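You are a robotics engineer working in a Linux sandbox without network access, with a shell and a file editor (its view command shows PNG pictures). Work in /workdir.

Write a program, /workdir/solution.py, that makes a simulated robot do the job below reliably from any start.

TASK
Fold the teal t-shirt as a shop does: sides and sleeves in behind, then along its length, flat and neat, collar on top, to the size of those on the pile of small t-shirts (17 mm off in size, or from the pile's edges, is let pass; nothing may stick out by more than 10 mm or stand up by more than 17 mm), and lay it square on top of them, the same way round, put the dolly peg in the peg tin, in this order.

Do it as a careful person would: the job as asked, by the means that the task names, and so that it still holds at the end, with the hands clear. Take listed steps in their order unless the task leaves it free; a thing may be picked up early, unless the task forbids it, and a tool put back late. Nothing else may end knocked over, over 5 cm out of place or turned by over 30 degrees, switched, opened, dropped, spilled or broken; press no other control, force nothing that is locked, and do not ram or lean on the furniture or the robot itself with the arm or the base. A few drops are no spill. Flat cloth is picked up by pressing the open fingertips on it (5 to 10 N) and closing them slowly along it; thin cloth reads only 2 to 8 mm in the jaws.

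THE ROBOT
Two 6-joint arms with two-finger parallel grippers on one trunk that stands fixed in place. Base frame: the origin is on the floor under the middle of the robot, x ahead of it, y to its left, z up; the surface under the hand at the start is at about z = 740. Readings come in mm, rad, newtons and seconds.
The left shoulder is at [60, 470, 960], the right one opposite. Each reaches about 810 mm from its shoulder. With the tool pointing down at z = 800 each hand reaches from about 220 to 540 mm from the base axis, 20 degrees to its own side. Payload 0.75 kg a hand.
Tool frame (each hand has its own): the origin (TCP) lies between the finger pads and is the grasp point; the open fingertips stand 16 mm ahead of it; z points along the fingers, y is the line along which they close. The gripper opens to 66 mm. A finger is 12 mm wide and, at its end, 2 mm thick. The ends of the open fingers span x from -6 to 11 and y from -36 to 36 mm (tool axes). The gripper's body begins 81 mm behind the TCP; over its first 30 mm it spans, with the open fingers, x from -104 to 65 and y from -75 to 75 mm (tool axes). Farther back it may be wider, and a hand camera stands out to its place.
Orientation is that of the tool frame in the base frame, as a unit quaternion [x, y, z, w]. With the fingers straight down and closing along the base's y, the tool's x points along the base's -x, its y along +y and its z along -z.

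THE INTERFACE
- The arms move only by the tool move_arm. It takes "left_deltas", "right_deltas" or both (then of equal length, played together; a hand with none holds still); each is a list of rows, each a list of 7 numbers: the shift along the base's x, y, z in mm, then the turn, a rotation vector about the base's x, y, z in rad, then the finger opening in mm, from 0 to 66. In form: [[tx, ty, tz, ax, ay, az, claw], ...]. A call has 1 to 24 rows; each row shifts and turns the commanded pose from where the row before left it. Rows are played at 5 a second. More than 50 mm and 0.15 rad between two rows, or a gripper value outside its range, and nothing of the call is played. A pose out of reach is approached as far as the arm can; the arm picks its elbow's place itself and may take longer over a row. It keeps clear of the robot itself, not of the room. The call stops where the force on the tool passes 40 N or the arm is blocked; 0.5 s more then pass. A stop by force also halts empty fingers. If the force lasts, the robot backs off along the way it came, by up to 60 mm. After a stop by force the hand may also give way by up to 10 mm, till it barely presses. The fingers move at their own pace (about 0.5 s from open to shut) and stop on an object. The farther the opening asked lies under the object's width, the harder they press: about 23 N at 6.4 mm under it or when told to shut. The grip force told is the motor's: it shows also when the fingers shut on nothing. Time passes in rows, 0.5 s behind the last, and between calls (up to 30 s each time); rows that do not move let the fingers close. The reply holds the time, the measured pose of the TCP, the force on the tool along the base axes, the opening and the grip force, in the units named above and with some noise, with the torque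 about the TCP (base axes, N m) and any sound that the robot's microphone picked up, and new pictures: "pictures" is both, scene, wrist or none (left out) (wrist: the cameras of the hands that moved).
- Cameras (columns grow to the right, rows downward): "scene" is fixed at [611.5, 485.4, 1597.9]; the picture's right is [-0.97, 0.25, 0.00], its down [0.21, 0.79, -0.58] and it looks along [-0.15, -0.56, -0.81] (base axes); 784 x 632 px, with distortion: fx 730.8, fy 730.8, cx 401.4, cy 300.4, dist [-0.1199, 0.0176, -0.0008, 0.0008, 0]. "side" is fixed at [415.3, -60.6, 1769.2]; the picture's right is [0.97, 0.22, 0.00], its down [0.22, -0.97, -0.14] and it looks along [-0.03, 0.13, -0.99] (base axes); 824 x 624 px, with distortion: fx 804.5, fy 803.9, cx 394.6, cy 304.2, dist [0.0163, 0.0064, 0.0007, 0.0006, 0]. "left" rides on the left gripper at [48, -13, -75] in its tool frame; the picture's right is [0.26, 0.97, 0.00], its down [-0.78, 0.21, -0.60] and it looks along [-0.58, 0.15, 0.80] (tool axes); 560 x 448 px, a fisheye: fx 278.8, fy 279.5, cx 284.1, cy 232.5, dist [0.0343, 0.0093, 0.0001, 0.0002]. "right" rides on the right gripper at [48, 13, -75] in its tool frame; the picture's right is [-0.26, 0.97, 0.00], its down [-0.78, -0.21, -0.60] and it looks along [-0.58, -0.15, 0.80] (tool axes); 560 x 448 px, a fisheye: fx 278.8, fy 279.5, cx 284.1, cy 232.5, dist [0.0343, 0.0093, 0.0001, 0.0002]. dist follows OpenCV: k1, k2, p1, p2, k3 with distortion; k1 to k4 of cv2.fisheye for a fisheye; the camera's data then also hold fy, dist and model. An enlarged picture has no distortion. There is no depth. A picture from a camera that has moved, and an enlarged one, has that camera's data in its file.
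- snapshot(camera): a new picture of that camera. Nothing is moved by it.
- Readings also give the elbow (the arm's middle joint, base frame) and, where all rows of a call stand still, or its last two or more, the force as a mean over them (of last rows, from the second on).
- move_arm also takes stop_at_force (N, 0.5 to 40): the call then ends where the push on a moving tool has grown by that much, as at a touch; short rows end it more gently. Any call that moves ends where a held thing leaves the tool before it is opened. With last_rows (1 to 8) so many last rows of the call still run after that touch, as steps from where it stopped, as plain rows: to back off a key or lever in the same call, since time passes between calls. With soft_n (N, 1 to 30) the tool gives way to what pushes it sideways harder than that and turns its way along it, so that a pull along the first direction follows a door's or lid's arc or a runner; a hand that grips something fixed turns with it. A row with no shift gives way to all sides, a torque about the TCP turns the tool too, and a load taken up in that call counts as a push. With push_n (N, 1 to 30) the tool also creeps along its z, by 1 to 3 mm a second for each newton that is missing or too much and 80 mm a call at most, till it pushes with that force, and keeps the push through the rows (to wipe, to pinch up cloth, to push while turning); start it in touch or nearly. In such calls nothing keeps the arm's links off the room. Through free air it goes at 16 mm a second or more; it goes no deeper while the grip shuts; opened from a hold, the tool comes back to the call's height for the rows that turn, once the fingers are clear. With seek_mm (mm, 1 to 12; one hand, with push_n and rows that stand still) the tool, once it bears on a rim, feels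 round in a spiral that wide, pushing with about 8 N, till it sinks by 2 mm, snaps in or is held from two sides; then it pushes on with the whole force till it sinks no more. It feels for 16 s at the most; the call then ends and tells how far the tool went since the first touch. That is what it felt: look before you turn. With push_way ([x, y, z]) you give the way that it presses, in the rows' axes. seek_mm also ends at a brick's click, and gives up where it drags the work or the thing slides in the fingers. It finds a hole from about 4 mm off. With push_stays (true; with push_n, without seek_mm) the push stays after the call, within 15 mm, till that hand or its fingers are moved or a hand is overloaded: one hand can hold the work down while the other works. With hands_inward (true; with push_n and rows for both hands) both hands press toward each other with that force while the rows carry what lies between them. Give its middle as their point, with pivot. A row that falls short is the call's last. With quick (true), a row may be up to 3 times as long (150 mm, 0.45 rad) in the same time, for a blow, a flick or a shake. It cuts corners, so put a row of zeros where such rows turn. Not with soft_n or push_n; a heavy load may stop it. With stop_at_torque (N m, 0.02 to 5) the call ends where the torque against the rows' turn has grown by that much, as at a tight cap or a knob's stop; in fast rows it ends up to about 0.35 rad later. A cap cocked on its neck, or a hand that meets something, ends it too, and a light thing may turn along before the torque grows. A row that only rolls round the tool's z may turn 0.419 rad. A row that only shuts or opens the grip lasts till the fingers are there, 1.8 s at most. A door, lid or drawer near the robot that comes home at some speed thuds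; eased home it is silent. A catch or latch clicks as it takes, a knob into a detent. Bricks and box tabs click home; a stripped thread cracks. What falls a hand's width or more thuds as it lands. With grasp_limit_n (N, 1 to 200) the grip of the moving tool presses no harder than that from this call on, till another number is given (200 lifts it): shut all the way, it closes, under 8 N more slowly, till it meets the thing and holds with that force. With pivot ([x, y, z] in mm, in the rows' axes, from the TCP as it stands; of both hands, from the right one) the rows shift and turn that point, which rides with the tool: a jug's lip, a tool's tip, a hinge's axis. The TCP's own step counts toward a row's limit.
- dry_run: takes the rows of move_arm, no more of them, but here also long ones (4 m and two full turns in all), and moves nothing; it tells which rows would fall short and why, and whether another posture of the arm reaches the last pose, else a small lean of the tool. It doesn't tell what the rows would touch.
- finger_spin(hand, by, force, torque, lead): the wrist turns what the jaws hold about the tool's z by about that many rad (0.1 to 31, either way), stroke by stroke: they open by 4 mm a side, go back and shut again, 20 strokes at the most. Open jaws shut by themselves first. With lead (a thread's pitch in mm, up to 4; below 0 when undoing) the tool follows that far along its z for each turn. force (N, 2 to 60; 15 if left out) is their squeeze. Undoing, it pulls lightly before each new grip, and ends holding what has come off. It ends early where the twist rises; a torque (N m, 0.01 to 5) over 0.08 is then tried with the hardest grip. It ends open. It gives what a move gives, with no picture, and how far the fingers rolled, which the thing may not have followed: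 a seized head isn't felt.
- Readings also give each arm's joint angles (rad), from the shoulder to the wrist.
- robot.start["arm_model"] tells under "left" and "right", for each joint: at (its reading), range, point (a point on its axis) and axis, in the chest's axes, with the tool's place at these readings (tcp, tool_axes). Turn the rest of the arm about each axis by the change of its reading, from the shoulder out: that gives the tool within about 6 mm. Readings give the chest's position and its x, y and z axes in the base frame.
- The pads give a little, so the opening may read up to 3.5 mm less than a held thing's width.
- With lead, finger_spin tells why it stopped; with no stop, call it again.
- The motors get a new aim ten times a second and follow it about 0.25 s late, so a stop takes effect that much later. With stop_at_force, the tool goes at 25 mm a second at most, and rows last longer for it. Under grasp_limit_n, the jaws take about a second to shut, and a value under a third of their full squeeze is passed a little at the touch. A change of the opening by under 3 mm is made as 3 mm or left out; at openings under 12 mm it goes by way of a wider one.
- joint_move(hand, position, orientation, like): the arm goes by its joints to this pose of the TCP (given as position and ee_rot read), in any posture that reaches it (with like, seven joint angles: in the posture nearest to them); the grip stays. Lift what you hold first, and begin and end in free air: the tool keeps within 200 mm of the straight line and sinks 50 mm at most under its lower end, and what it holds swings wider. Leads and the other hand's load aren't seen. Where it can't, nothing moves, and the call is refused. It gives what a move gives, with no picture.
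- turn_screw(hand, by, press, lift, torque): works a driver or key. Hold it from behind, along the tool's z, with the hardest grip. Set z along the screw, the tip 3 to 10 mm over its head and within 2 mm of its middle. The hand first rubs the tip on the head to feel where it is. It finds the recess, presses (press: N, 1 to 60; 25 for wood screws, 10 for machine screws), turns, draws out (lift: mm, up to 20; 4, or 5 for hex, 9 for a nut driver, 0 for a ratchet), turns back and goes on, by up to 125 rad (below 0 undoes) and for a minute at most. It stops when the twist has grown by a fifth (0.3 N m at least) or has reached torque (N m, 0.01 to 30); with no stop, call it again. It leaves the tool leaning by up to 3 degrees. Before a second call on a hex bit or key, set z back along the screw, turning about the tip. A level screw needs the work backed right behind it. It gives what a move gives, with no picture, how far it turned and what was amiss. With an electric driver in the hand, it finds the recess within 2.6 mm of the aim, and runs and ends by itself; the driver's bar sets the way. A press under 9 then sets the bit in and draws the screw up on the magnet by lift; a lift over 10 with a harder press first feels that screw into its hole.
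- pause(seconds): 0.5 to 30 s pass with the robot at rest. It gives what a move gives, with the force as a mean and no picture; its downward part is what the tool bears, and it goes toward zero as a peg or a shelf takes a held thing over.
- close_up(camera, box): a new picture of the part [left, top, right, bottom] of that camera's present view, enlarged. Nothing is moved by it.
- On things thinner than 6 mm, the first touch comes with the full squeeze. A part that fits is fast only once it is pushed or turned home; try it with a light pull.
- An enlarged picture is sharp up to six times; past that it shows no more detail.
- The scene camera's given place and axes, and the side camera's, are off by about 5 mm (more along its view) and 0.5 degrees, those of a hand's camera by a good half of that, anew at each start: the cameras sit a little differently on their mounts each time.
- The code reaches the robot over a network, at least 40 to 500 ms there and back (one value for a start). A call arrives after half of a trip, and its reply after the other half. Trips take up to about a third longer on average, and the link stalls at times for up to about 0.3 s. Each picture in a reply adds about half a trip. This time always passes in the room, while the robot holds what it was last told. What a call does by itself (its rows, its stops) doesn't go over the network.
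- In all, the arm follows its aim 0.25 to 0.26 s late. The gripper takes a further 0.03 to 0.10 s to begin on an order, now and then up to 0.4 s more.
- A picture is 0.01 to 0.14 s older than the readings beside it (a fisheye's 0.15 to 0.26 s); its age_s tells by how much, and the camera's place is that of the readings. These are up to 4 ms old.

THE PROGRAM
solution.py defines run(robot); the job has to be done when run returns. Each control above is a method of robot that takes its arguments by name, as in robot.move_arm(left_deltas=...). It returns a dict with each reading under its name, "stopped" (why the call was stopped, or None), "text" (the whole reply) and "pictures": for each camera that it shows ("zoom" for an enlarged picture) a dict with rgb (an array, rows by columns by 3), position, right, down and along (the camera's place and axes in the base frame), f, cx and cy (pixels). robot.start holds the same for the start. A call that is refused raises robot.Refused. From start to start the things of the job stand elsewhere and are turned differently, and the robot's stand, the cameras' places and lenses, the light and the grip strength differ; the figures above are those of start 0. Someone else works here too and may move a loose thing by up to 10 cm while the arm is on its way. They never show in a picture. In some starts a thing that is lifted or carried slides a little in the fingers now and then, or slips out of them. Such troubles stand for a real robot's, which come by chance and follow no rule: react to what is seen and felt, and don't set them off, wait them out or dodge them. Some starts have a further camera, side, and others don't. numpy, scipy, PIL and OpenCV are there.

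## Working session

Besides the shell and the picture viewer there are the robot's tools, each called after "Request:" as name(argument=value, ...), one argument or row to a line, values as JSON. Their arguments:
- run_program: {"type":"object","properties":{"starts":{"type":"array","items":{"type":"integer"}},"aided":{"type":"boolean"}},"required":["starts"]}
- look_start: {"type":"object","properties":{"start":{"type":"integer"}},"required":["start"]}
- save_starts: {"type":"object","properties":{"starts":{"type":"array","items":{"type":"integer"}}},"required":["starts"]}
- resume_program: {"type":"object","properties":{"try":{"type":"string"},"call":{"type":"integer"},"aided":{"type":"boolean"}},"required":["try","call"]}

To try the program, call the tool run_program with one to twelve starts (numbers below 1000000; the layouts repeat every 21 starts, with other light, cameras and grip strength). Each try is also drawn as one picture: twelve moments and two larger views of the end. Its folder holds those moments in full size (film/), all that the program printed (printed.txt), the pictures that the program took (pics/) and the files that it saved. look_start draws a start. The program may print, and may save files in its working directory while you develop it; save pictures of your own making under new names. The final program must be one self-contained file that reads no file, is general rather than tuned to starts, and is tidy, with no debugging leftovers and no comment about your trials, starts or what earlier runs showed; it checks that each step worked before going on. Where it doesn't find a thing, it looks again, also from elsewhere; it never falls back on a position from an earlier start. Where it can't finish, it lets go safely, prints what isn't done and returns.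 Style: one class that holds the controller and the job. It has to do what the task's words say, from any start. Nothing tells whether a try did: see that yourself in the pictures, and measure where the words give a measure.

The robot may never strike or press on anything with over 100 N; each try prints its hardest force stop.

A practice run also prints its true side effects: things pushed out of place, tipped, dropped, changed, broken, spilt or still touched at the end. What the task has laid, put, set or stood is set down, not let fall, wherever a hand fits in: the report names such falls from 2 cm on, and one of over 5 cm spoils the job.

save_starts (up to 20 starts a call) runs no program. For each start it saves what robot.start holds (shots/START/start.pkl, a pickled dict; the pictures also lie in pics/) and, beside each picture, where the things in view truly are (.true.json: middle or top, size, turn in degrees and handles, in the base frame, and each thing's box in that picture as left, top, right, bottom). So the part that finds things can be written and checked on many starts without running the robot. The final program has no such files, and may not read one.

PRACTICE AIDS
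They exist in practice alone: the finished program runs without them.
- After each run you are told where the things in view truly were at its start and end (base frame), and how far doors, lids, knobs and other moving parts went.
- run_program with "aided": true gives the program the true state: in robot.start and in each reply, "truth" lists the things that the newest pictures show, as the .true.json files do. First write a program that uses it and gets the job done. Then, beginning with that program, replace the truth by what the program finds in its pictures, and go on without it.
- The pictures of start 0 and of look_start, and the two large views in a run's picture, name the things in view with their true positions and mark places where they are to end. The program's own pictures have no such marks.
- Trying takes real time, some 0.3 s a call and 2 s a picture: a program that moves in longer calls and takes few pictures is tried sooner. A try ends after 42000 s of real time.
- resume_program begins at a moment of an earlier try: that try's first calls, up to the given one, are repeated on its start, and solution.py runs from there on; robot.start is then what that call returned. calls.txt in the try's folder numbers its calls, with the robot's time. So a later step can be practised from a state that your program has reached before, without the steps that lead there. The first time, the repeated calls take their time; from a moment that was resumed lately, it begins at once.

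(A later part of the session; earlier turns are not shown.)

```bash
cd /workdir && ls && wc -l src/*.py && cat solution.py && cat dev.py && cat build.py
```

```text
__pycache__
a.png
b.png
build.py
cam.py
core.py
dev.py
layouts.pkl
lib.py
pics
piles.pkl
runs
shots
solution.py
src
src_old13
start0
t12.py
t13.py
t14.py
t15.py
t16.py
t17.py
tools
view
  208 src/a_geometry.py
  217 src/b_vision.py
  134 src/b_wshirt.py
  212 src/c_control.py
  240 src/d_things.py
  278 src/e_cloth.py
  174 src/f_fold.py
 1463 total
import sys; sys.path.insert(0,'/workdir')
from dev import *
STARTS=[21,22,23,24,25,26,28,29,30,32,33,38]
v=STARTS.index(START) if START in STARTS else 0
class X(ShirtFolder):
    DEPTH=14; OPENING=36; GATHER=.28; STROKE=(0,25)[v%2]; LOW=8; PARTING=26; LAY_STEP=45; TAUT=2; ARCH=.8; SPAN=208; TRIES=8
    EXTRA=0; SHORT=14; PUSH_STEP=25; BITE=(18,24)[v//2%2]; BEYOND=10; ON_PILE=16; LAST_STROKE=(0,20)[v//4%2]
    def peek(s): s.robot.snapshot(camera='scene')
    def note(s,tag,fit):
        if tag=='pile': say('PILE',fit[:2],round(np.degrees(wrap(fit[2]))),slabs(s)); return
        shirt(s,tag); say('FIT',tag,fit.at[:2],round(np.degrees(fit.at[2])),f'{fit.overlap:.3f}',fit.low,fit.high)
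    def push(s,p,l): say('PUSH',p.hand,np.sign(p.face),p.axle,round(np.degrees(p.curve*l)),l,'expect',pushed(s.things['pile'][None],p,l)[0]*vec(1,1,57.3)); super().push(p,l)
    def lay(s,b,e,f,t): say('LAY',[x.point for x in b.values()],e,f,t); return super().lay(b,e,f,t)
def slabs(F): return [(t['centre'][:2],round(wrap(t['yaw']+90,360))) for n in('orange','grey','yellow') for t in [F.spy.truth.get(f'folded {n} t-shirt')] if t]
def job(F):
    F.survey(); F.choose_bench(); say('things',F.things,'bench',F.bench)
    for n in('tin','peg'): F.clear_away(n)
    fit=F.fold(F.spread())
    if fit is None: print('bad fold'); return
    F.fetch_pile()
    fit=F.checked(True,FOLDED,fit.at)
    if not F.put_on_pile(fit): F.put_down(); print('lost'); F.checked(True,FOLDED,fit.at); return
    pile=F.things['pile']; F.note('onpile',lie(F.look_on_pile(),FOLDED,pile))
    F.loaded=True; F.cloth=None
    F.put_pile_back(); F.put_tin_back(); F.put_peg_in_tin(); F.travel({}); print('done')
def run(robot): launch(robot,X,job)
import sys,os,re,time,pickle,traceback; sys.path.insert(0,'/workdir')
from core import *
import core
np.set_printoptions(precision=1,suppress=True,linewidth=200)
def say(*a):
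    with open('out.txt','a') as f: print(*a,file=f)
START=int(re.search(r"start(\d+)",os.getcwd()+'start0').group(1))
class Spy:
    def __init__(s,robot):
        s.r=robot; s.start=robot.start; s.Refused=robot.Refused; s.log=[]; s.n=0; s.truth={}; s.F=None; s.note(robot.start,'start',{},0)
    def note(s,r,name,kw,dt):
        for t in r.get('truth',[]) or []: s.truth[t['name']]={**s.truth.get(t['name'],{}),**t}
        e={k:v for k,v in r.items() if k!='pictures'}; e['call']=(name,kw); e['n']=s.n; e['dt']=dt; e['pics']={}
        if s.F: e['errors']=s.F.errors; e['arms']={h:Bag(**vars(a)) for h,a in s.F.arms.items()}
        for c,p in r.get('pictures',{}).items():
            e['pics'][c]={k:v for k,v in p.items() if k!='rgb'}; e['pics'][c]['file']=f'p{s.n:03d}_{c}.jpg'
            cv2.imwrite(e['pics'][c]['file'],p['rgb'][:,:,::-1],[cv2.IMWRITE_JPEG_QUALITY,97,cv2.IMWRITE_JPEG_SAMPLING_FACTOR,cv2.IMWRITE_JPEG_SAMPLING_FACTOR_444])
        s.log.append(pickle.loads(pickle.dumps(e)))
    def save(s): pickle.dump(s.log,open('log.pkl','wb'))
    def __getattr__(s,name):
        def call(**kw):
            t=time.time(); r=getattr(s.r,name)(**kw); s.n+=1; s.note(r,name,kw,time.time()-t)
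            if name=='move_arm':
                F=s.F; F.reply=r; who=[f.name for f in traceback.extract_stack() if 'core' in f.filename or 'solution' in f.filename][-3:-1]
                o=f"#{s.n} {'/'.join(who)} t={r['time_s']} real={time.time()-t:.0f}"
                for h in HANDS:
                    if h+'_deltas' in kw: o+=f" {h[0]}:{F.tip(h).round()} t{F.arms[h].pose[4]:.1f} e={(F.tip(h)-F.arms[h].pose[:3]).round()} Fz={r[h+'_wrist_force'][2]:.0f} g={r[h+'_finger_gap']}"
                say(o)
                x=[l[:230] for l in r['text'].split('\n') if not l.startswith(('left_','right_','chest','time','left joints','right joints','stops so'))]
                if any(x): say('    !!',x)
            return r
        return call
def launch(robot,cls,job):
    spy=Spy(robot); F=cls(spy); spy.F=F; F.spy=spy
    try: job(F)
    except Exception: say(traceback.format_exc()); print(traceback.format_exc()[-300:])
    finally: spy.save()
def state(F): return {k:v for k,v in vars(F).items() if k not in('robot','spy','reply','cloth')}
def shirt(F,tag):
    t=F.spy.truth.get('teal t-shirt',{})
    say('== ',tag,f"n={F.spy.n} area={F.cloth.area:.0f} hid={F.cloth.hidden:.2f} duck={len(F.cloth.duck)}",t.get('own_corners'),t.get('neck'),t.get('lies_open'),t.get('top_z'))
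    num=0;den=1e-12
    for v in F.cloth.views:
        w=from_above(v,v.free,TABLE+4)*sharpness(v)**2*(6 if v.name=='side' else 1); num=num+w[...,None]*from_above(v,v.rgb/F.white[v.name]*220,TABLE+4); den=den+w
    c=Bag(**vars(F.cloth)); c.views=None; c.depth=None; c.top=np.uint8(np.clip(num/den[...,None],0,255)); c.tag=tag; c.truth=t; c.n=F.spy.n; c.bench=F.bench
    pickle.dump(c,open(f'm{F.spy.n:03d}.pkl','wb'))
import glob
open('/workdir/core.py','w').write(''.join(open(f).read() for f in sorted(glob.glob('/workdir/src/*.py'))))
```

```bash
cd /workdir && cat src/a_geometry.py src/c_control.py
```

```text
"""Fold the teal t-shirt, lay it on the pile, then put the dolly peg in the peg tin.

Lengths are in mm and angles in rad, in the base frame. A hand pose is the array
[x, y, z, heading, tilt, roll]: where the fingertips are, the way the hand leans, how far
it leans from straight down, and its turn about the fingers.
"""
from contextlib import suppress
from functools import cache
from itertools import islice, permutations, product
from types import SimpleNamespace as Bag

import cv2
import numpy as np
from scipy import ndimage
from scipy.optimize import least_squares
from scipy.spatial.transform import Rotation

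HANDS = ("left", "right")
SIDE = {"left": 1.0, "right": -1.0}
TABLE = 740.0

# The arm: links, joint axes, and how its soft joints lag (degrees; plain, and per unit of load).
SHOULDER = {hand: np.array([60.0, 470.0 * SIDE[hand], 960.0]) for hand in HANDS}
UPPER_ARM, FOREARM, WRIST, FINGERTIP = 305.9, 300.0, 199.7, 16.0
JOINT_AXES = (2, 1, 1, 0, 1, 0)
TOOL_AXES = np.array([[0.0, 0, 1], [0, 1, 0], [-1, 0, 0]])
SAG = np.radians([0, -1.28, -0.35, 0, -0.5, 0])
FRICTION = np.radians([0.22, 0.54, 0.13, 0.22, 0.28, 0.25])
LOAD_FRICTION = np.radians([0, 0.66, 0.81, 0, 0.3, 0])

# The front top edge of the trunk, which is wider than the table.
TRUNK = np.array([160.0, 0, 840])
# Balls (x, y, z, radius in tool axes) that cover a gripper with its brackets.
GRIPPER = np.array([
    [2, 0, 0, 22], [0, -18, -35, 32], [0, 18, -35, 32], [0, -50, -92, 36], [0, 50, -92, 36],
    [45, 0, -90, 36], [-60, 0, -105, 34], [-104, 0, -118, 44], [0, 0, -130, 50], [0, 0, -190, 50]], float)
# Outline of one finger as its camera sees it (tool axes, y from the finger's inner face).
FINGER = np.array([
    [-5, -1, 17], [-5, 3, 17], [8, -1, 17], [26, -4, -62], [22, 46, -70], [-20, -3, -70],
    [-12, 50, -44], [-12, 30, -24], [14, 46, -38]], float)

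# The top view of the table: row = x, column = y.
CELL = 2.0
GRID = np.stack(np.meshgrid(np.arange(100, 960, CELL), np.arange(-960, 620, CELL), indexing="ij"), -1)


def vec(*values):
    return np.array(values, float)


def norm(v):
    return np.linalg.norm(v, axis=-1)


def unit(v):
    return np.asarray(v, float) / max(norm(v), 1e-9)


def bearing(v):
    return np.arctan2(v[..., 1], v[..., 0])


def way(angle):
    return np.stack([np.cos(angle), np.sin(angle)], -1)


def left_of(v):
    return vec(-v[1], v[0])


def wrap(angle, period=2 * np.pi):
    return (angle + period / 2) % period - period / 2


def turn(axis, angle):
    """Rotation matrix about the x (0), y (1) or z (2) axis."""
    m, i, j = np.eye(3), (axis + 1) % 3, (axis + 2) % 3
    m[i, i] = m[j, j] = np.cos(angle)
    m[j, i], m[i, j] = np.sin(angle), -np.sin(angle)
    return m


def place(points, at):
    """Points of a thing's own frame, moved to at = (x, y, turn)."""
    out = np.array(points, float)
    out[..., :2] = out[..., :2] @ turn(2, at[2])[:2, :2].T + at[:2]
    return out


def place_all(points, places):
    """Points of a thing's own frame at each of many places."""
    x, y = np.asarray(points, float).T[:2, :, None]
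    return places[:, None, :2] + x * way(places[:, 2:]) + y * way(places[:, 2:] + np.pi / 2)


def unplace(points, at):
    return (np.asarray(points, float) - at[:2]) @ turn(2, at[2])[:2, :2]


def raised(z):
    """The change of a pose that lifts it by z."""
    return vec(0, 0, z, 0, 0, 0)


def tool_frame(pose):
    axes = turn(2, pose[3]) @ turn(1, np.pi - pose[4]) @ turn(2, pose[5])
    return pose[:3] - FINGERTIP * axes[:, 2], axes


def arm_chain(hand, q):
    """Forward kinematics: the TCP, the tool's axes, and each joint's axis and place."""
    frame, point, axes, points = np.eye(3), SHOULDER[hand], [], []
    for axis, length, angle in zip(JOINT_AXES, (0, UPPER_ARM, FOREARM, 0, WRIST, 0), q):
        axes.append(frame[:, axis])
        points.append(point)
        frame = frame @ turn(axis, angle)
        point = point + frame[:, 0] * length
    return point, frame @ TOOL_AXES, np.array(axes), np.array(points)


def arm_joints(hand, tcp, axes):
    """Inverse kinematics, elbow up."""
    w = tcp - WRIST * axes[:, 2] - SHOULDER[hand]
    d = np.clip(norm(w), 50, UPPER_ARM + FOREARM - 0.01)
    lift = np.arccos((UPPER_ARM ** 2 + d * d - FOREARM ** 2) / (2 * UPPER_ARM * d))
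    bend = np.arccos((d * d - UPPER_ARM ** 2 - FOREARM ** 2) / (2 * UPPER_ARM * FOREARM))
    base, raised = bearing(w), -np.arctan2(w[2], norm(w[:2])) - lift
    m = (turn(2, base) @ turn(1, raised + bend)).T @ axes @ TOOL_AXES.T
    return vec(base, raised, bend, np.arctan2(m[1, 0], -m[2, 0]), np.arccos(np.clip(m[0, 0], -1, 1)),
               np.arctan2(m[0, 1], m[0, 2]))


def reachable(hand, pose, bend=0.4):
    """Whether a pose keeps the elbow bent by so much, the joints in their ranges and the gripper off the trunk."""
    tcp, axes = tool_frame(pose)
    q = arm_joints(hand, tcp, axes)
    if not (bend < q[2] < 2.7 and -3.0 < q[1] < -0.3 and abs(q[3]) < 1.9 and 0.33 < q[4] < 2.1 and abs(q[5]) < 2.9):
        return False
    beyond = np.maximum(tcp + GRIPPER[:, :3] @ axes.T - TRUNK, 0)
    return (np.hypot(beyond[:, 0], beyond[:, 2]) - GRIPPER[:, 3]).min() > 15


def joint_lag(hand, q, going):
    """How far the command has to lead each joint, for the ways (-1 to 1) in which they last moved."""
    tcp, _, axes, points = arm_chain(hand, q)
    load = np.zeros(6)
    for mass, at, last in ((1.03, points[2], 1), (0.68, points[3], 2), (1.0, tcp, 5)):
        load[:last + 1] -= mass * np.cross(axes, at - points)[:last + 1, 2] / 1000
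    return SAG * load + going * (FRICTION + LOAD_FRICTION * abs(load))


def outward(hand, point):
    """The bearing of a point from the hand's shoulder."""
    return bearing(point[..., :2] - SHOULDER[hand][:2])


def holding(grasp, at, skew=0.0):
    """The pose of a grasp (given in a thing's own frame) on the thing at a place, or None if it is out of reach."""
    if norm(at[:2] - SHOULDER[grasp.hand][:2]) > 680 + 200 * grasp.tilt:
        return None
    tip = place(grasp.tip, at)
    home = outward(grasp.hand, tip)
    pose = vec(*tip, home + wrap(at[2] + grasp.heading + skew - home), grasp.tilt, 0)
    return pose if abs(pose[3] - home) < 2.2 and reachable(grasp.hand, pose) else None


def arm_balls(hand, tcp, axes):
    """Middles and radii of balls that cover an arm."""
    shoulder, elbow, wrist = arm_chain(hand, arm_joints(hand, tcp, axes))[3][1:4]
    links = np.vstack([np.linspace(wrist, elbow, 7), np.linspace(elbow, shoulder, 7)])
    return np.vstack([tcp + GRIPPER[:, :3] @ axes.T, links]), np.r_[GRIPPER[:, 3], [45.0] * 14]


def balls_gap(a, b):
    return (norm(a[0][:, None] - b[0]) - a[1][:, None] - b[1]).min()


def clearance(poses):
    """The gap between the two arms in these poses."""
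    return balls_gap(*(arm_balls(hand, *tool_frame(poses[hand])) for hand in HANDS))


def pose_options(hand, tip, heading, tilt):
    """The poses with the fingertips at tip that the arm reaches, best first: near a heading and tilt, the elbow bent."""
    home = outward(hand, tip)
    heading = home + wrap(heading - home)
    steepest = np.interp(tip[2] - TABLE, (5, 110, 300), (0.84, 1.2, 1.6))
    leans = np.array(list(product([heading, *(home + np.arange(-2.1, 2.2, 0.14))],
                                  [min(tilt, steepest), *np.arange(steepest, -0.1, -0.06)])))
    along = np.c_[np.sin(leans[:, 1:]) * way(leans[:, 0]), -np.cos(leans[:, 1])]
    stretch = norm(tip - (WRIST + FINGERTIP) * along - SHOULDER[hand])
    costs = (leans - (heading, tilt)) ** 2 @ (1, 0.6) + (np.maximum(stretch - 560, 0) / 50) ** 2
    for i in np.argsort(costs):
        pose = vec(*tip, *leans[i], 0)
        if stretch[i] < 600 and reachable(hand, pose):
            yield Bag(pose=pose, cost=costs[i], balls=arm_balls(hand, *tool_frame(pose)))


def poses_at(tips, likes):
    """For each hand a pose at its tip, near its liked (heading, tilt), the hands clear of each other; or None."""
    for count in (1, 12, 70):
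        options = [list(islice(pose_options(hand, tips[hand], *likes[hand]), count)) for hand in tips]
        for choice in sorted(product(*options), key=lambda choice: sum(option.cost for option in choice)):
            if len(choice) == 1 or balls_gap(choice[0].balls, choice[1].balls) > 18:
                return {hand: option.pose for hand, option in zip(tips, choice)}
    return None


# Poses of the right hand (the left one mirrors them): out of the way, and three that overlook the table.
REST = (300, -470, 1080, 0, 0, 0)
ACROSS = (460, -215, 1160, 0.8, 0.43, 2.0)
OVER = (378, -185, 1140, 0.5, 0.1, -1.45)
WIDE = (400, -556, 1210, 0.5, 0.25, 1.7)
# Close looks at the solid things: distance, and heading off the arm's own.
CLOSE_LOOKS = {"tin": ((230, 0.0),), "peg": ((200, 0.9), (110, 0.0)), "pile": ((340, 0.8), (340, 0.0))}
# Where they can be gripped (place in their own frame, the jaws' lie, a penalty), and what the jaws then read.
GRASPS = {"peg": [(0, 0, 2, 0, 0)],
          "tin": [(x, y, 28, 0, abs(x) / 150) for x in (-35, 0, 35) for y in (-49, 49)]
          + [(x, 0, 28, np.pi / 2, 0.4) for x in (-74, 74)]}
GRIPPED = {"peg": (8, 19), "tin": (0.6, 7)}
# The height from which the shirt hangs free.
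HANG = 440.0
# Under this area the shirt is a heap; over so many cells of its print, it lies face up.
HEAP_AREA, DUCK_CELLS = 55000, 30
# What must be clear for the folding, about the middle of the hem.
WORK_AREA = mirrored([(-70, 0), (-70, 250), (320, 270), (440, 150), (460, 0)])


class Unfinished(Exception):
    """A step of the job could not be done."""


class ShirtFolder:
    """The controller and the job."""

    def __init__(self, robot):
        self.robot, self.reply = robot, robot.start
        # What the calibration finds. A hand: six joint offsets, then the turn and shift of its camera.
        self.errors = {"left": np.zeros(12), "right": np.zeros(12), "scene": np.zeros(6), "side": np.zeros(6)}
        self.white, self.things, self.homes, self.arms = {}, {}, {}, {}
        self.room, self.cloth, self.bench = None, None, vec(300, 0, 0)
        self.last_held, self.loaded = np.zeros((2, 2)), False
        for hand in HANDS:
            self.arms[hand] = Bag(grip=66, floor=TABLE + 4)
            self.take_stock(hand, [np.zeros(6)])

    # ---- Readings

    def measured(self, hand):
        return vec(*self.reply[hand + "_position"]), Rotation.from_quat(self.reply[hand + "_ee_rot"]).as_matrix()

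    def joints(self, hand):
        return arm_joints(hand, *self.measured(hand))

    def gap(self, hand):
        return self.reply[hand + "_finger_gap"]

    def tip(self, hand):
        """Where the fingertips truly are."""
        tcp, axes = arm_chain(hand, self.joints(hand) + self.errors[hand][:6])[:2]
        return tcp + FINGERTIP * axes[:, 2]

    def actual(self, hand, like):
        """The pose that the hand is in, with the roll of the pose like."""
        axes = self.measured(hand)[1] @ turn(2, -like[5])
        tip = self.tip(hand)
        heading = like[3] + wrap(bearing(axes[:, 1]) - np.pi / 2 - like[3])
        return vec(*tip, heading, np.arctan2(axes[:2, 2] @ way(heading), -axes[2, 2]), like[5])

    # ---- Motion

    def between(self, hand, start, goal, share):
        """A pose on the way, leaning further where it would be out of reach."""
        pose = start + (goal - start) * share
        for extra in np.arange(0, 0.6, 0.04):
            leaning = pose + vec(0, 0, 0, 0, extra, 0)
            if share == 1 or reachable(hand, leaning, 0.3):
                return leaning
        return pose

    def aim(self, hand, pose):
        """The command that brings the hand to a pose, allowing for sag and friction."""
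        arm = self.arms[hand]
        q = arm_joints(hand, *tool_frame(pose)) - self.errors[hand][:6]
        arm.going = np.clip(arm.going + (q - arm.q) / 0.004, -1, 1)
        arm.q = q
        lead = q + joint_lag(hand, q, arm.going)
        lead[2] = max(lead[2], 0.16)
        return arm_chain(hand, lead)[:2]

    def move(self, plan, step=45.0, **options):
        """Play a plan: for each hand that moves, equally many stops, each a pose or (pose, opening).

        A pose of None stays where the hand is. Returns whether the whole plan was played.
        """
        stops = {hand: [s if isinstance(s, tuple) else (s, None) for s in plan[hand]] for hand in plan}
        rows = {hand: [] for hand in plan}
        for leg in zip(*stops.values()):
            start = {hand: self.arms[hand].pose for hand in plan}
            goal = {hand: start[hand] if pose is None else pose for hand, (pose, _) in zip(plan, leg)}
            grips = {hand: (self.arms[hand].grip, self.arms[hand].grip if grip is None else grip)
                     for hand, (_, grip) in zip(plan, leg)}
            count = max(max(norm((goal[h] - start[h])[:3]) / step, norm((goal[h] - start[h])[3:]) / 0.13) for h in plan)
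            for share in np.linspace(0, 1, max(2, int(np.ceil(count)) + 1))[1:]:
                poses = {hand: self.between(hand, start[hand], goal[hand], share) for hand in plan}
                shifts = {}
                for hand, pose in poses.items():
                    arm = self.arms[hand]
                    tcp, axes = self.aim(hand, pose)
                    shifts[hand] = np.r_[tcp - arm.command[0], Rotation.from_matrix(axes @ arm.command[1].T).as_rotvec()]
                    arm.command, arm.pose, arm.grip = (tcp, axes), pose, grips[hand][1]
                most = 2.95 if options.get("quick") else 1
                parts = max(1, *(int(np.ceil(max(norm(s[:3]) / 49.5, norm(s[3:]) / 0.149) / most)) for s in shifts.values()))
                for hand, shift in shifts.items():
                    rows[hand] += [Bag(row=[*map(float, shift / parts), float(self.arms[hand].grip)], pose=poses[hand])] * parts
        total = len(rows[next(iter(plan))])
        size = int(np.ceil(total / np.ceil(total / 24)))
        for first in range(0, total, size):
            batch = {hand + "_deltas": [r.row for r in rows[hand][first:first + size]] for hand in plan}
            self.reply = self.robot.move_arm(**batch, **options)
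            if self.reply["stopped"] or "out of reach" in self.reply["text"]:
                for hand in plan:
                    self.take_stock(hand, [r.pose for r in rows[hand][first:first + size]])
                return False
        return True

    def take_stock(self, hand, poses):
        """Guess the command from the readings, as after a move along these poses that was cut short."""
        arm = self.arms[hand]
        arm.pose = self.actual(hand, min(poses, key=lambda p: norm(p[:3] - self.tip(hand))))
        arm.q, arm.going, arm.doubt = self.joints(hand), np.zeros(6), 5.0
        arm.command = arm_chain(hand, arm.q + joint_lag(hand, arm.q, arm.going))[:2]

    def learn(self, hand):
        """In free air, how far the hand is off tells where its command truly is."""
        arm = self.arms[hand]
        share = arm.doubt / (arm.doubt + 1)
        (tcp, axes), (meant, meant_axes) = self.measured(hand), arm_chain(hand, arm.q)[:2]
        twist = Rotation.from_matrix(axes @ meant_axes.T) ** share
        arm.command = arm.command[0] + share * (tcp - meant), twist.as_matrix() @ arm.command[1]
        arm.doubt = share + 0.02

    # ---- Cameras

    def view(self, name, picture=None):
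        """A picture with its camera's data and its colour masks."""
        if picture is None:
            picture = self.robot.snapshot(camera=name)["pictures"][name]
        u, _, v = np.linalg.svd(np.column_stack([picture["right"], picture["down"], picture["along"]]))
        view = Bag(name=name, rgb=picture["rgb"], given=(vec(*picture["position"]), u @ v),
                   focal=vec(picture["f"], picture.get("fy", picture["f"])), centre=vec(picture["cx"], picture["cy"]),
                   fisheye=picture.get("model") == "fisheye", dist=vec(*picture.get("dist", [0] * 5)))
        free = np.zeros(view.rgb.shape[:2], np.uint8)
        free[2:-2, 2:-2] = 1
        if name in HANDS:
            tcp, axes = self.measured(name)
            view.q = self.joints(name)
            view.position, view.axes = view.given
            view.given = (view.position - tcp) @ axes, axes.T @ view.axes
            free &= cv2.circle(np.zeros_like(free), np.int32(view.centre).tolist(), 310, 1, -1)
            for side in (1, -1):
                finger = (FINGER + vec(0, self.gap(name) / 2, 0)) * vec(1, side, 1)
                edges = np.linspace(finger[:, None], finger[None], 6).reshape(-1, 3)
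                cv2.fillConvexPoly(free, cv2.convexHull(np.int32(project(view, tcp + edges @ axes.T))), 0)
            free = cv2.erode(free, np.ones((7, 7)))
        self.orient(view, self.errors)
        for hand in set(HANDS) - {name}:
            middles, radii = arm_balls(hand, *self.measured(hand))
            for pixel, size in zip(project(view, middles), 1.35 * radii / norm(middles - view.position)):
                cv2.circle(free, np.int32(pixel).tolist(), int(size * view.focal[0]), 0, -1)
        view.free = free > 0
        if name not in self.white:
            self.white[name] = self.table_colour(view)
        view.masks = colour_masks(view.rgb, self.white[name])
        if self.loaded:
            view.masks.pile |= view.masks.teal | view.masks.duck
        return view

    @staticmethod
    def table_colour(view):
        rgb = view.rgb[view.free].astype(float)
        high, low = rgb.max(1), rgb.min(1)
        pale = (high > 0.7 * np.percentile(high, 95)) & (high - low < 0.3 * high)
        return np.median(rgb[pale], axis=0)

    @staticmethod
    def orient(view, errors):
        """Set a view's true place and axes from the calibration."""
        error, (position, axes) = errors[view.name], view.given
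        position, axes = position + error[-3:], axes @ cv2.Rodrigues(error[-6:-3].copy())[0]
        if view.name in HANDS:
            tcp, tool = arm_chain(view.name, view.q + error[:6])[:2]
            position, axes = tcp + tool @ position, tool @ axes
        view.position, view.axes = position, axes

    def calibrate(self, views):
        """Find the errors of arms and cameras, and the solid things' places, from how all views agree."""
        found = {name: agreeing([s for view in views for s in sightings(view, name)], 70) for name in THINGS}
        rough = {name: max(group, key=lambda s: (s.whole, s.seen[1].mean())).at for name, group in found.items() if group}
        found = {name: [s for s in found[name] if s.whole] for name in rough}
        spread = np.r_[np.tile(np.r_[0.02, 0.025, 0.025, 0.045, 0.04, 0.045, [0.005] * 3, [2.0] * 3], 2),
                       np.tile(np.r_[[0.007] * 3, [4.0] * 3], 2)]

        def unpack(x):
            errors = dict(zip(self.errors, np.split(x[:36] * spread, (12, 24, 30))))
            return errors, dict(zip(found, x[36:].reshape(-1, 3) * vec(10, 10, 0.1)))

        def misfit(x):
            errors, places = unpack(x)
            for view in views:
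                self.orient(view, errors)
            misses = [sighting_error(s, name, places[name]) for name in found for s in found[name]]
            return np.concatenate([x[:36], 0.05 * (x - start)[36:], *misses])

        start = np.concatenate([np.zeros(36), *(at / vec(10, 10, 0.1) for at in rough.values())])
        fit = least_squares(misfit, start, loss="soft_l1", max_nfev=40, diff_step=1e-4)
        fit = least_squares(misfit, fit.x, loss="cauchy", f_scale=1.5, max_nfev=20, diff_step=1e-4)
        misfit(fit.x)
        self.errors, self.things = unpack(fit.x)
```

```bash
cd /workdir && cat src/b_vision.py src/b_wshirt.py
```

```text
def project(view, points):
    """Pixels of points in a view; far outside the picture where the camera cannot see them."""
    p = (points - view.position) @ view.axes
    r = np.hypot(p[..., 0], p[..., 1]) + 1e-9
    k = view.dist
    if view.fisheye:
        t = np.arctan2(r, p[..., 2])
        flat = p[..., :2] * (t * (1 + t * t * (k[0] + t * t * (k[1] + t * t * (k[2] + t * t * k[3])))) / r)[..., None]
        hidden = t > 2.0
    else:
        flat = p[..., :2] / np.maximum(p[..., 2:], 1e-3)
        x, y = flat[..., 0], flat[..., 1]
        s = np.minimum(x * x + y * y, 2.0)
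        flat = flat * (1 + s * (k[0] + s * (k[1] + s * k[4])))[..., None] + np.stack(
            [2 * k[2] * x * y + k[3] * (s + 2 * x * x), k[2] * (s + 2 * y * y) + 2 * k[3] * x * y], -1)
        hidden = s > 1.5
    return np.where(hidden[..., None], -1e4, flat * view.focal + view.centre)


def ground(view, pixels, z):
    """Where the rays through some pixels meet the height z."""
    m = (np.asarray(pixels, float).reshape(-1, 1, 2) - view.centre) / view.focal
    undo = cv2.fisheye.undistortPoints if view.fisheye else cv2.undistortPoints
    rays = np.c_[undo(m, np.eye(3), view.dist)[:, 0], np.ones(len(m))] @ view.axes.T
    return (view.position + rays * ((z - view.position[2]) / np.minimum(rays[:, 2], -1e-3))[:, None])[:, :2]


def from_above(view, image, z, grid=GRID):
    """An image of a view, drawn on the grid at the height z."""
    uv = project(view, np.dstack([grid, np.full(grid.shape[:2], z)])).astype(np.float32)
    return cv2.remap(image.astype(np.float32), uv[..., 0], uv[..., 1], cv2.INTER_LINEAR)


def cells(points):
    """Grid (column, row) of table points."""
    return ((np.asarray(points)[..., :2] - GRID[0, 0]) / CELL)[..., ::-1]


def sample(image, points):
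    at = np.moveaxis(cells(points)[..., ::-1], -1, 0)
    return ndimage.map_coordinates(np.asarray(image, np.float32), at, order=1, mode="nearest")


def draw(polygon):
    mask = np.zeros(GRID.shape[:2], np.uint8)
    return cv2.fillPoly(mask, [np.int32(cells(polygon) * 16)], 1, shift=4) > 0


def depth_in(mask):
    """Distance to the mask's border, positive inside."""
    inside, outside = (cv2.distanceTransform(np.uint8(m), cv2.DIST_L2, 5) for m in (mask, ~mask))
    return CELL * np.where(mask, inside - 0.5, 0.5 - outside)


def largest(mask):
    count, labels, stats, _ = cv2.connectedComponentsWithStats(np.uint8(mask), connectivity=4)
    return labels == 1 + stats[1:, cv2.CC_STAT_AREA].argmax() if count > 1 else mask


def outline(mask):
    """The border of a mask as table points, counterclockwise, one for each cell's length."""
    line = max(cv2.findContours(np.uint8(mask), cv2.RETR_EXTERNAL, cv2.CHAIN_APPROX_NONE)[0], key=len)[:, 0]
    line = ndimage.gaussian_filter1d(line[:, ::-1] * CELL + GRID[0, 0], 1.0, axis=0, mode="wrap")
    line = line if cv2.contourArea(np.float32(line), True) > 0 else line[::-1]
    run = np.r_[0, np.cumsum(norm(np.diff(line, axis=0)))]
    return np.stack([np.interp(np.arange(0, run[-1], CELL), run, c) for c in line.T], -1)


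def border(polygon):
    ends = zip(polygon, np.roll(polygon, -1, axis=0))
    return np.vstack([np.linspace(a, b, int(norm(b - a) / 6), endpoint=False) for a, b in ends])


def settle(depth, points, at):
    """The place near at where the points lie best on a mask's border, given the depth in that mask."""
    return least_squares(lambda at: sample(depth, place(points, at)), at, loss="soft_l1", f_scale=2,
                         x_scale=(1, 1, 0.01), max_nfev=60).x


def colour_masks(rgb, white):
    """Which pixels show what, by their colour against the table's."""
    light = cv2.GaussianBlur(rgb, (0, 0), 0.7).astype(np.float32) / np.float32(white)
    hue, sat, val = cv2.split(cv2.cvtColor(light, cv2.COLOR_RGB2HSV))
    level = np.percentile(val, 97)
    return Bag(
        teal=(hue > 150) & (hue < 215) & (sat > 0.27) & (val > 0.04 * level),
        tin=((hue < 14) | (hue > 340)) & (sat > 0.42) & (val > 0.1 * level),
        pile=(hue > 14) & (hue < 34) & (sat > 0.45) & (val > 0.25 * level),
        peg=(hue > 22) & (hue < 52) & (sat > 0.2) & (val > 0.3 * level),
        duck=(hue > 38) & (hue < 75) & (sat > 0.35) & (val > 0.25 * level),
        table=(sat < 0.16) & (val > 0.62 * level),
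        dark=(sat < 0.45) & (val < 0.3 * level), val=val / level)


def mirrored(half):
    """A whole outline from its left half."""
    half = np.array(half, float)
    return np.vstack([half, half[::-1] * vec(1, -1)])


def rounded_box(length, width, radius, heights):
    ring = [vec(length / 2 - radius, width / 2 - radius) * np.sign(way(a)) + radius * way(a)
            for a in np.arange(0.01, 6.28, np.pi / 8)]
    return np.array([[*p, TABLE + z] for z in heights for p in ring])


# The solid things: points on their skin (long side along x), and the height of their middle.
PILE_TOP = TABLE + 62
FOLDED = mirrored([(97, 0), (101, 32), (108, 50), (89, 89), (-10, 89), (-98, 83), (-106, 72), (-109, 0)])
NECKLINE = vec(100, 0) - vec(57, 55) * way(np.linspace(-1.1, 1.1, 15))
THINGS = {
    "tin": Bag(skin=np.vstack([rounded_box(149, 99, 19, (6, 49)), rounded_box(140, 90, 15, (1,))]), z=TABLE + 25),
    "peg": Bag(skin=np.vstack([rounded_box(107, 15, 6, (7,)), rounded_box(100, 8, 3, (1, 14))]), z=TABLE + 7),
    "pile": Bag(skin=np.array([[*p, z] for p in FOLDED for z in (PILE_TOP - 11, PILE_TOP - 4)]), z=PILE_TOP - 8)}
SPOKES = np.array([way(a) for a in np.arange(6) * np.pi / 6])


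def extent(pixels):
    """Middle and half width of a blob along each spoke."""
    along = pixels @ SPOKES.T
    return np.array([along.max(0) + along.min(0), along.max(0) - along.min(0)]) / 2


def sightings(view, name):
    """The blobs of a view that could be the thing, each with its rough place and whether it is wholly seen."""
    thing, found = THINGS[name], []
    count, labels, stats, _ = cv2.connectedComponentsWithStats(np.uint8(getattr(view.masks, name)))
    for label in 1 + np.flatnonzero(stats[1:, cv2.CC_STAT_AREA] > 40):
        blob = np.uint8(labels == label)
        ring = cv2.dilate(blob, np.ones((7, 7))) > blob
        hull = cv2.convexHull(cv2.findNonZero(blob))[:, 0].astype(float)
        spots = ground(view, hull, thing.z)
        if spots[:, 0].min() < 120 or abs(spots).max() > 960 or blob.sum() < 0.45 * cv2.contourArea(np.float32(hull)):
            continue
        centre = vec(*cv2.minAreaRect(np.float32(spots))[0])
        seen = extent(hull) + [[0], [0.5]]
        turns = np.arange(0, 2 * np.pi if name == "pile" else np.pi, 0.05)
        misfit = [abs(extent(project(view, place(thing.skin, vec(*centre, a))))[1] - seen[1]).mean() for a in turns]
        whole = view.free[ring].all() and view.masks.dark[ring].mean() < 0.3
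        if min(misfit) < 1 + (0.13 if whole or name == "peg" else 0.3) * seen[1].mean():
            found.append(Bag(view=view, seen=seen, whole=whole, at=vec(*centre, turns[np.argmin(misfit)])))
    return found


def sighting_error(sighting, name, at):
    model = extent(project(sighting.view, place(THINGS[name].skin, at)))
    return ((model - sighting.seen) * [[0.6], [0.25]]).ravel()


def agreeing(found, within):
    """The biggest group of sightings that tell the same place."""
    groups = [[b for b in found if norm(a.at[:2] - b.at[:2]) < within] for a in found]
    return max(groups, key=lambda g: len({id(s.view) for s in g}), default=[])


def sharpness(view):
    """How well a view shows each cell of the table: better from near and from straight above."""
    ray = np.dstack([GRID, np.full(GRID.shape[:2], TABLE)]) - view.position
    return ray[..., 2] ** 2 / (ray * ray).sum(-1) ** 2


def table_room(views, used):
    """Each cell's distance from the table's edges: long straight steps in brightness around the used cells."""
    inside = GRID[used].mean(0)
    slope, total = 0, 1e-12
    for view in views:
        m = view.masks
        plain = view.free & (cv2.dilate(np.uint8(m.teal | m.tin | m.duck), np.ones((5, 5))) == 0)
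        weight = cv2.erode(np.uint8(from_above(view, plain, TABLE) > 0.99), np.ones((9, 9))) * sharpness(view)
        shade = cv2.GaussianBlur(np.log(from_above(view, m.val, TABLE) + 0.15), (0, 0), 1.5)
        slope = slope + np.dstack(np.gradient(shade)) * weight[..., None]
        total = total + weight
    slope = slope / total[..., None]
    steep = (norm(slope) > 0.006) & (GRID[..., 0] > 200)
    points, slope = GRID[steep] - inside, slope[steep]

    def edge(angle):
        square = -slope @ way(angle) > 0.9 * norm(slope)
        reach = np.int32(np.clip(points[square] @ way(angle) / CELL, 0, 599))
        length = CELL * np.bincount(reach, np.minimum(norm(slope[square]) / 0.015, 1), 600)
        length[:int(((GRID[used] - inside) @ way(angle)).max() / CELL) - 10] = 0
        strong = np.flatnonzero(length > max(260, 0.5 * length.max()))
        return length.max(), (strong[0] + length[strong[0]:strong[0] + 8].argmax()) * CELL if len(strong) else 2000

    skew = max(np.radians(np.arange(-60, 60, 0.7)), key=lambda a: edge(a + np.pi)[0] + edge(a + np.pi / 2)[0])
    rooms = [edge(skew + a)[1] - (GRID - inside) @ way(skew + a) for a in np.arange(4) * np.pi / 2]
    return np.minimum(np.min(rooms, axis=0), GRID[..., 0] - 200)


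def cloth_map(views, z=TABLE + 4):
    """The shirt from above: the cells that every view which sees them shows as cloth."""
    cloth, seen = np.ones(GRID.shape[:2], np.float32), np.zeros(GRID.shape[:2], bool)
    duck = np.zeros(GRID.shape[:2], np.float32)
    for view in views:
        m = view.masks
        teal = m.teal & view.free
        whole = ndimage.binary_fill_holes(teal)
        count, labels = cv2.connectedComponents(np.uint8(m.duck & view.free))
        for label in np.unique(labels[cv2.dilate(np.uint8(teal), np.ones((5, 5))) > 0])[1:]:
            blob = np.uint8(labels == label)
            if teal[cv2.dilate(blob, np.ones((7, 7))) > cv2.dilate(blob, np.ones((3, 3)))].mean() > 0.4:
                whole |= cv2.dilate(blob, np.ones((3, 3))) > 0
        whole = ndimage.binary_fill_holes(whole)
        sees = from_above(view, view.free & (whole | ~m.dark), z) > 0.99
        cloth = np.where(sees, np.minimum(cloth, from_above(view, cv2.GaussianBlur(np.float32(whole), (0, 0), 0.6), z)), cloth)
        duck = np.maximum(duck, from_above(view, m.duck & whole, z))
        seen |= sees
    mask = largest(cv2.morphologyEx(np.uint8(seen & (cloth > 0.5)), cv2.MORPH_OPEN, np.ones((3, 3))) > 0)
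    area = mask.sum() * CELL ** 2
    if area < 6000:
        return None
    mask = ndimage.binary_fill_holes(mask)
    rim = cv2.dilate(np.uint8(mask), np.ones((5, 5))) > mask
    return Bag(mask=mask, area=area, centre=GRID[mask].mean(0), outline=outline(mask), depth=depth_in(mask),
               duck=GRID[mask & (duck > 0.5)], hidden=1 - seen[rim].mean(), views=views)


# The shirt in its own frame: the origin in the middle of the hem, x toward the collar.
HALF_WIDTH, LENGTH, HALF_FOLDED = 156.0, 428.0, 91.0
SIDE_OUT = [(0, 0), (0, HALF_WIDTH), (245, HALF_WIDTH), (226, 182), (298, 234), (385, 135), (LENGTH, 48), (LENGTH - 9, 0)]
SIDE_IN = [(0, 0), (0, HALF_FOLDED), (406, HALF_FOLDED), (LENGTH, 48), (LENGTH - 9, 0)]
SHIRT, STRIP = mirrored(SIDE_OUT), mirrored(SIDE_IN)
HALF_DONE = np.vstack([SIDE_IN, SHIRT[len(SIDE_OUT):]])


def corners(cloth, radius=28):
    """The outline's convex corners, each with the way it points and how sharp it is (0 straight, 0.5 square)."""
    disc = np.array([r * way(a) for r in np.linspace(0.3, 1, 4) * radius for a in np.arange(24) * np.pi / 12])
    covered = sample(cloth.mask, cloth.outline[:, None] + disc)
    sharp = 1 - 2 * covered.mean(1)
    peaks = np.flatnonzero((sharp == ndimage.maximum_filter1d(sharp, 21, mode="wrap")) & (sharp > 0.12))
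    return [Bag(index=i, point=cloth.outline[i], out=-unit(covered[i] @ disc), sharp=sharp[i]) for i in peaks]


def edges(cloth):
    """The stretches of the outline from corner to corner, counterclockwise, the most like the hem first."""
    found = []
    for first, second in permutations(corners(cloth), 2):
        span = second.point - first.point
        line = np.roll(cloth.outline, -first.index, axis=0) - first.point
        end = (second.index - first.index) % len(line)
        bulge = abs(line[:end] @ left_of(unit(span))).max()
        steps = np.array([20, 45, 70])
        sides = np.vstack([line[-steps], line[(end + steps) % len(line)] - span])
        slants = wrap(bearing(sides) - bearing(span) - np.pi / 2)
        doubt = ((norm(span) - 303) / 28) ** 2 + (bulge / 24) ** 2 + np.log1p((slants / 0.45) ** 2).sum() / 1.5
        found.append(Bag(ends=(first, second), length=norm(span), bulge=bulge, doubt=doubt,
                         frame=vec(*(first.point + span / 2), bearing(span) + np.pi / 2)))
    return sorted(found, key=lambda edge: edge.doubt)


def lie(cloth, shape, at):
    """How the cloth lies against a shape: the shape's place, their overlap, and the cloth's bounds in that frame."""
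    at = settle(cloth.depth, border(shape), at)
    mask, local = draw(place(shape, at)), unplace(cloth.outline, at)
    return Bag(at=at, overlap=(mask & cloth.mask).sum() / (mask | cloth.mask).sum(), low=local.min(0), high=local.max(0))


# The pile is pushed with the open fingertips, on its folded end or a long side, along an arc that an axle
# ahead of its middle follows. A push: its way off the collar's, and where the fingertips are in that frame.
PUSHES = [Bag(hand=hand, face=face, tip=vec(-behind, -45 * np.sign(curve) * tight), axle=30 if tight else 65, curve=curve)
          for hand in HANDS for face, behind in ((0, 118), (np.pi / 2, 99), (-np.pi / 2, 99))
          for curve in (0, 1 / 450, -1 / 450, 1 / 240, -1 / 240, 1 / 160, -1 / 160, 1 / 130, -1 / 130)
          for tight in [abs(curve) > 1 / 150]]
# How the pushing hand may lean, forward and sideways. Upright, it would touch a shirt that lies on the pile.
LEANS = [vec(forward, aside) for forward in (0.3, 0.15, 0.03) for aside in (0, 0.2, -0.2)]


def pushed(places, push, length):
    """Where the pile ends after a push of this length from each of the places."""
    start, bend = places[:, 2] + push.face, push.curve * length
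    shift = push.axle * (way(start) - way(start + bend)) + length * np.sinc(bend / 2 / np.pi) * way(start + bend / 2)
    return places + np.c_[shift, np.full(len(places), bend)]


def pushing_tips(places, push, back=0.0):
    return place_all([push.tip - vec(back, 0)], places + vec(0, 0, push.face))[:, 0]


def push_pose(hand, tip, heading, loaded, bend):
    """A pose in reach with the fingertips at tip, side by side across a heading; or None."""
    home = outward(hand, tip)
    for lean in LEANS[:3] if loaded else LEANS:
        aside = bearing(lean)
        pose = vec(*tip, home + wrap(heading - home) + aside, norm(lean), aside) + raised(28 * abs(lean[1]))
        if reachable(hand, pose, bend):
            return pose
    return None


@cache
def push_reach(loaded):
    """Where a hand can push, by distance from its shoulder and by heading off the arm's own."""
    return np.array([[push_pose("right", SHOULDER["right"] + vec(reach, 0, TABLE - 952), heading, loaded, 0.45) is not None
                      for heading in np.arange(0, 3.2, 0.07)] for reach in range(0, 720, 8)])


def plan_pushes(start, space, room, miss, loaded):
    """The cheapest pushes, each with its length, that bring the pile where miss is least.

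    space and room tell each cell's distance from other things and from the table's edges.
    """
    rim = FOLDED[1::2] * 1.04
    free = np.float32(np.minimum(*(distance - min(least, sample(distance, place(rim, start)).min() - 8)
                                   for distance, least in ((room, -5), (space, 18)))))

    def possible(places, push):
        headings, tips = places[:, 2] + push.face, pushing_tips(places, push)
        index = [norm(tips - SHOULDER[push.hand][:2]) / 8, abs(wrap(headings - outward(push.hand, tips))) / 0.07]
        return (ndimage.map_coordinates(push_reach(loaded), index, order=0) & (tips[:, 0] > 275 + 20 * np.cos(headings))
                & (sample(free, place_all(rim, places)).min(1) > 0) & (sample(space, pushing_tips(places, push, 25)) > 55))

    places, costs, plans, seen = start[None], np.zeros(1), [[]], []
    best = Bag(cost=miss(places)[0], plan=[])
    for _ in range(6):
        grown = [np.zeros((0, 7))]
        for number, push in enumerate(PUSHES):
            alive = np.flatnonzero(possible(places, push))
            setting = costs + 150 + 2 * np.maximum(norm(pushing_tips(places, push) - SHOULDER[push.hand][:2]) - 520, 0)
            for length in range(20, 281, 20):
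                ends = pushed(places[alive], push, length)
                fine = possible(ends, push)
                alive = alive[fine]
                price = setting[alive] + length * (1 + 9000 * push.curve ** 2)
                grown.append(np.c_[ends[fine], price, alive, np.tile([number, length], (len(alive), 1))])
        grown = np.vstack(grown)
        totals = grown[:, 3] + miss(grown[:, :3])
        grown = grown[np.argsort(totals)]
        cells_met = np.c_[grown[:, :2] / 25, wrap(grown[:, 2]) / 0.17].round() @ (1e4, 1e2, 1)
        firsts = np.sort(np.unique(cells_met, return_index=True)[1])
        ways = [plans[int(parent)] + [(PUSHES[int(number)], length)] for parent, number, length in grown[firsts, 4:]]
        if ways and totals.min() < best.cost:
            best = Bag(cost=totals.min(), plan=ways[0])
        kept = np.flatnonzero(~np.isin(cells_met[firsts], seen) & (grown[firsts, 3] + 170 < best.cost))[:1500]
        if not len(kept):
            break
        seen = np.r_[seen, cells_met[firsts[kept]]]
        places, costs, plans = grown[firsts[kept], :3], grown[firsts[kept], 3], [ways[i] for i in kept]
    return best.plan


def laying_miss(places, margin=0.0):
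    """By how much both hands fall short of laying the folded shirt on the pile at each of these places."""
    miss = 200 * np.maximum(abs(wrap(places[:, 2] - np.pi)) - 1.1 + margin / 200, 0)
    for hand in HANDS:
        tips = place_all([(-115, -75 * SIDE[hand]), (80, -75 * SIDE[hand])], places)
        miss += np.maximum(norm(tips - SHOULDER[hand][:2]) - (745, 700) + margin, 0).sum(1)
        miss += np.maximum(280 + margin - tips[:, 1, 0], 0)
    return miss
```

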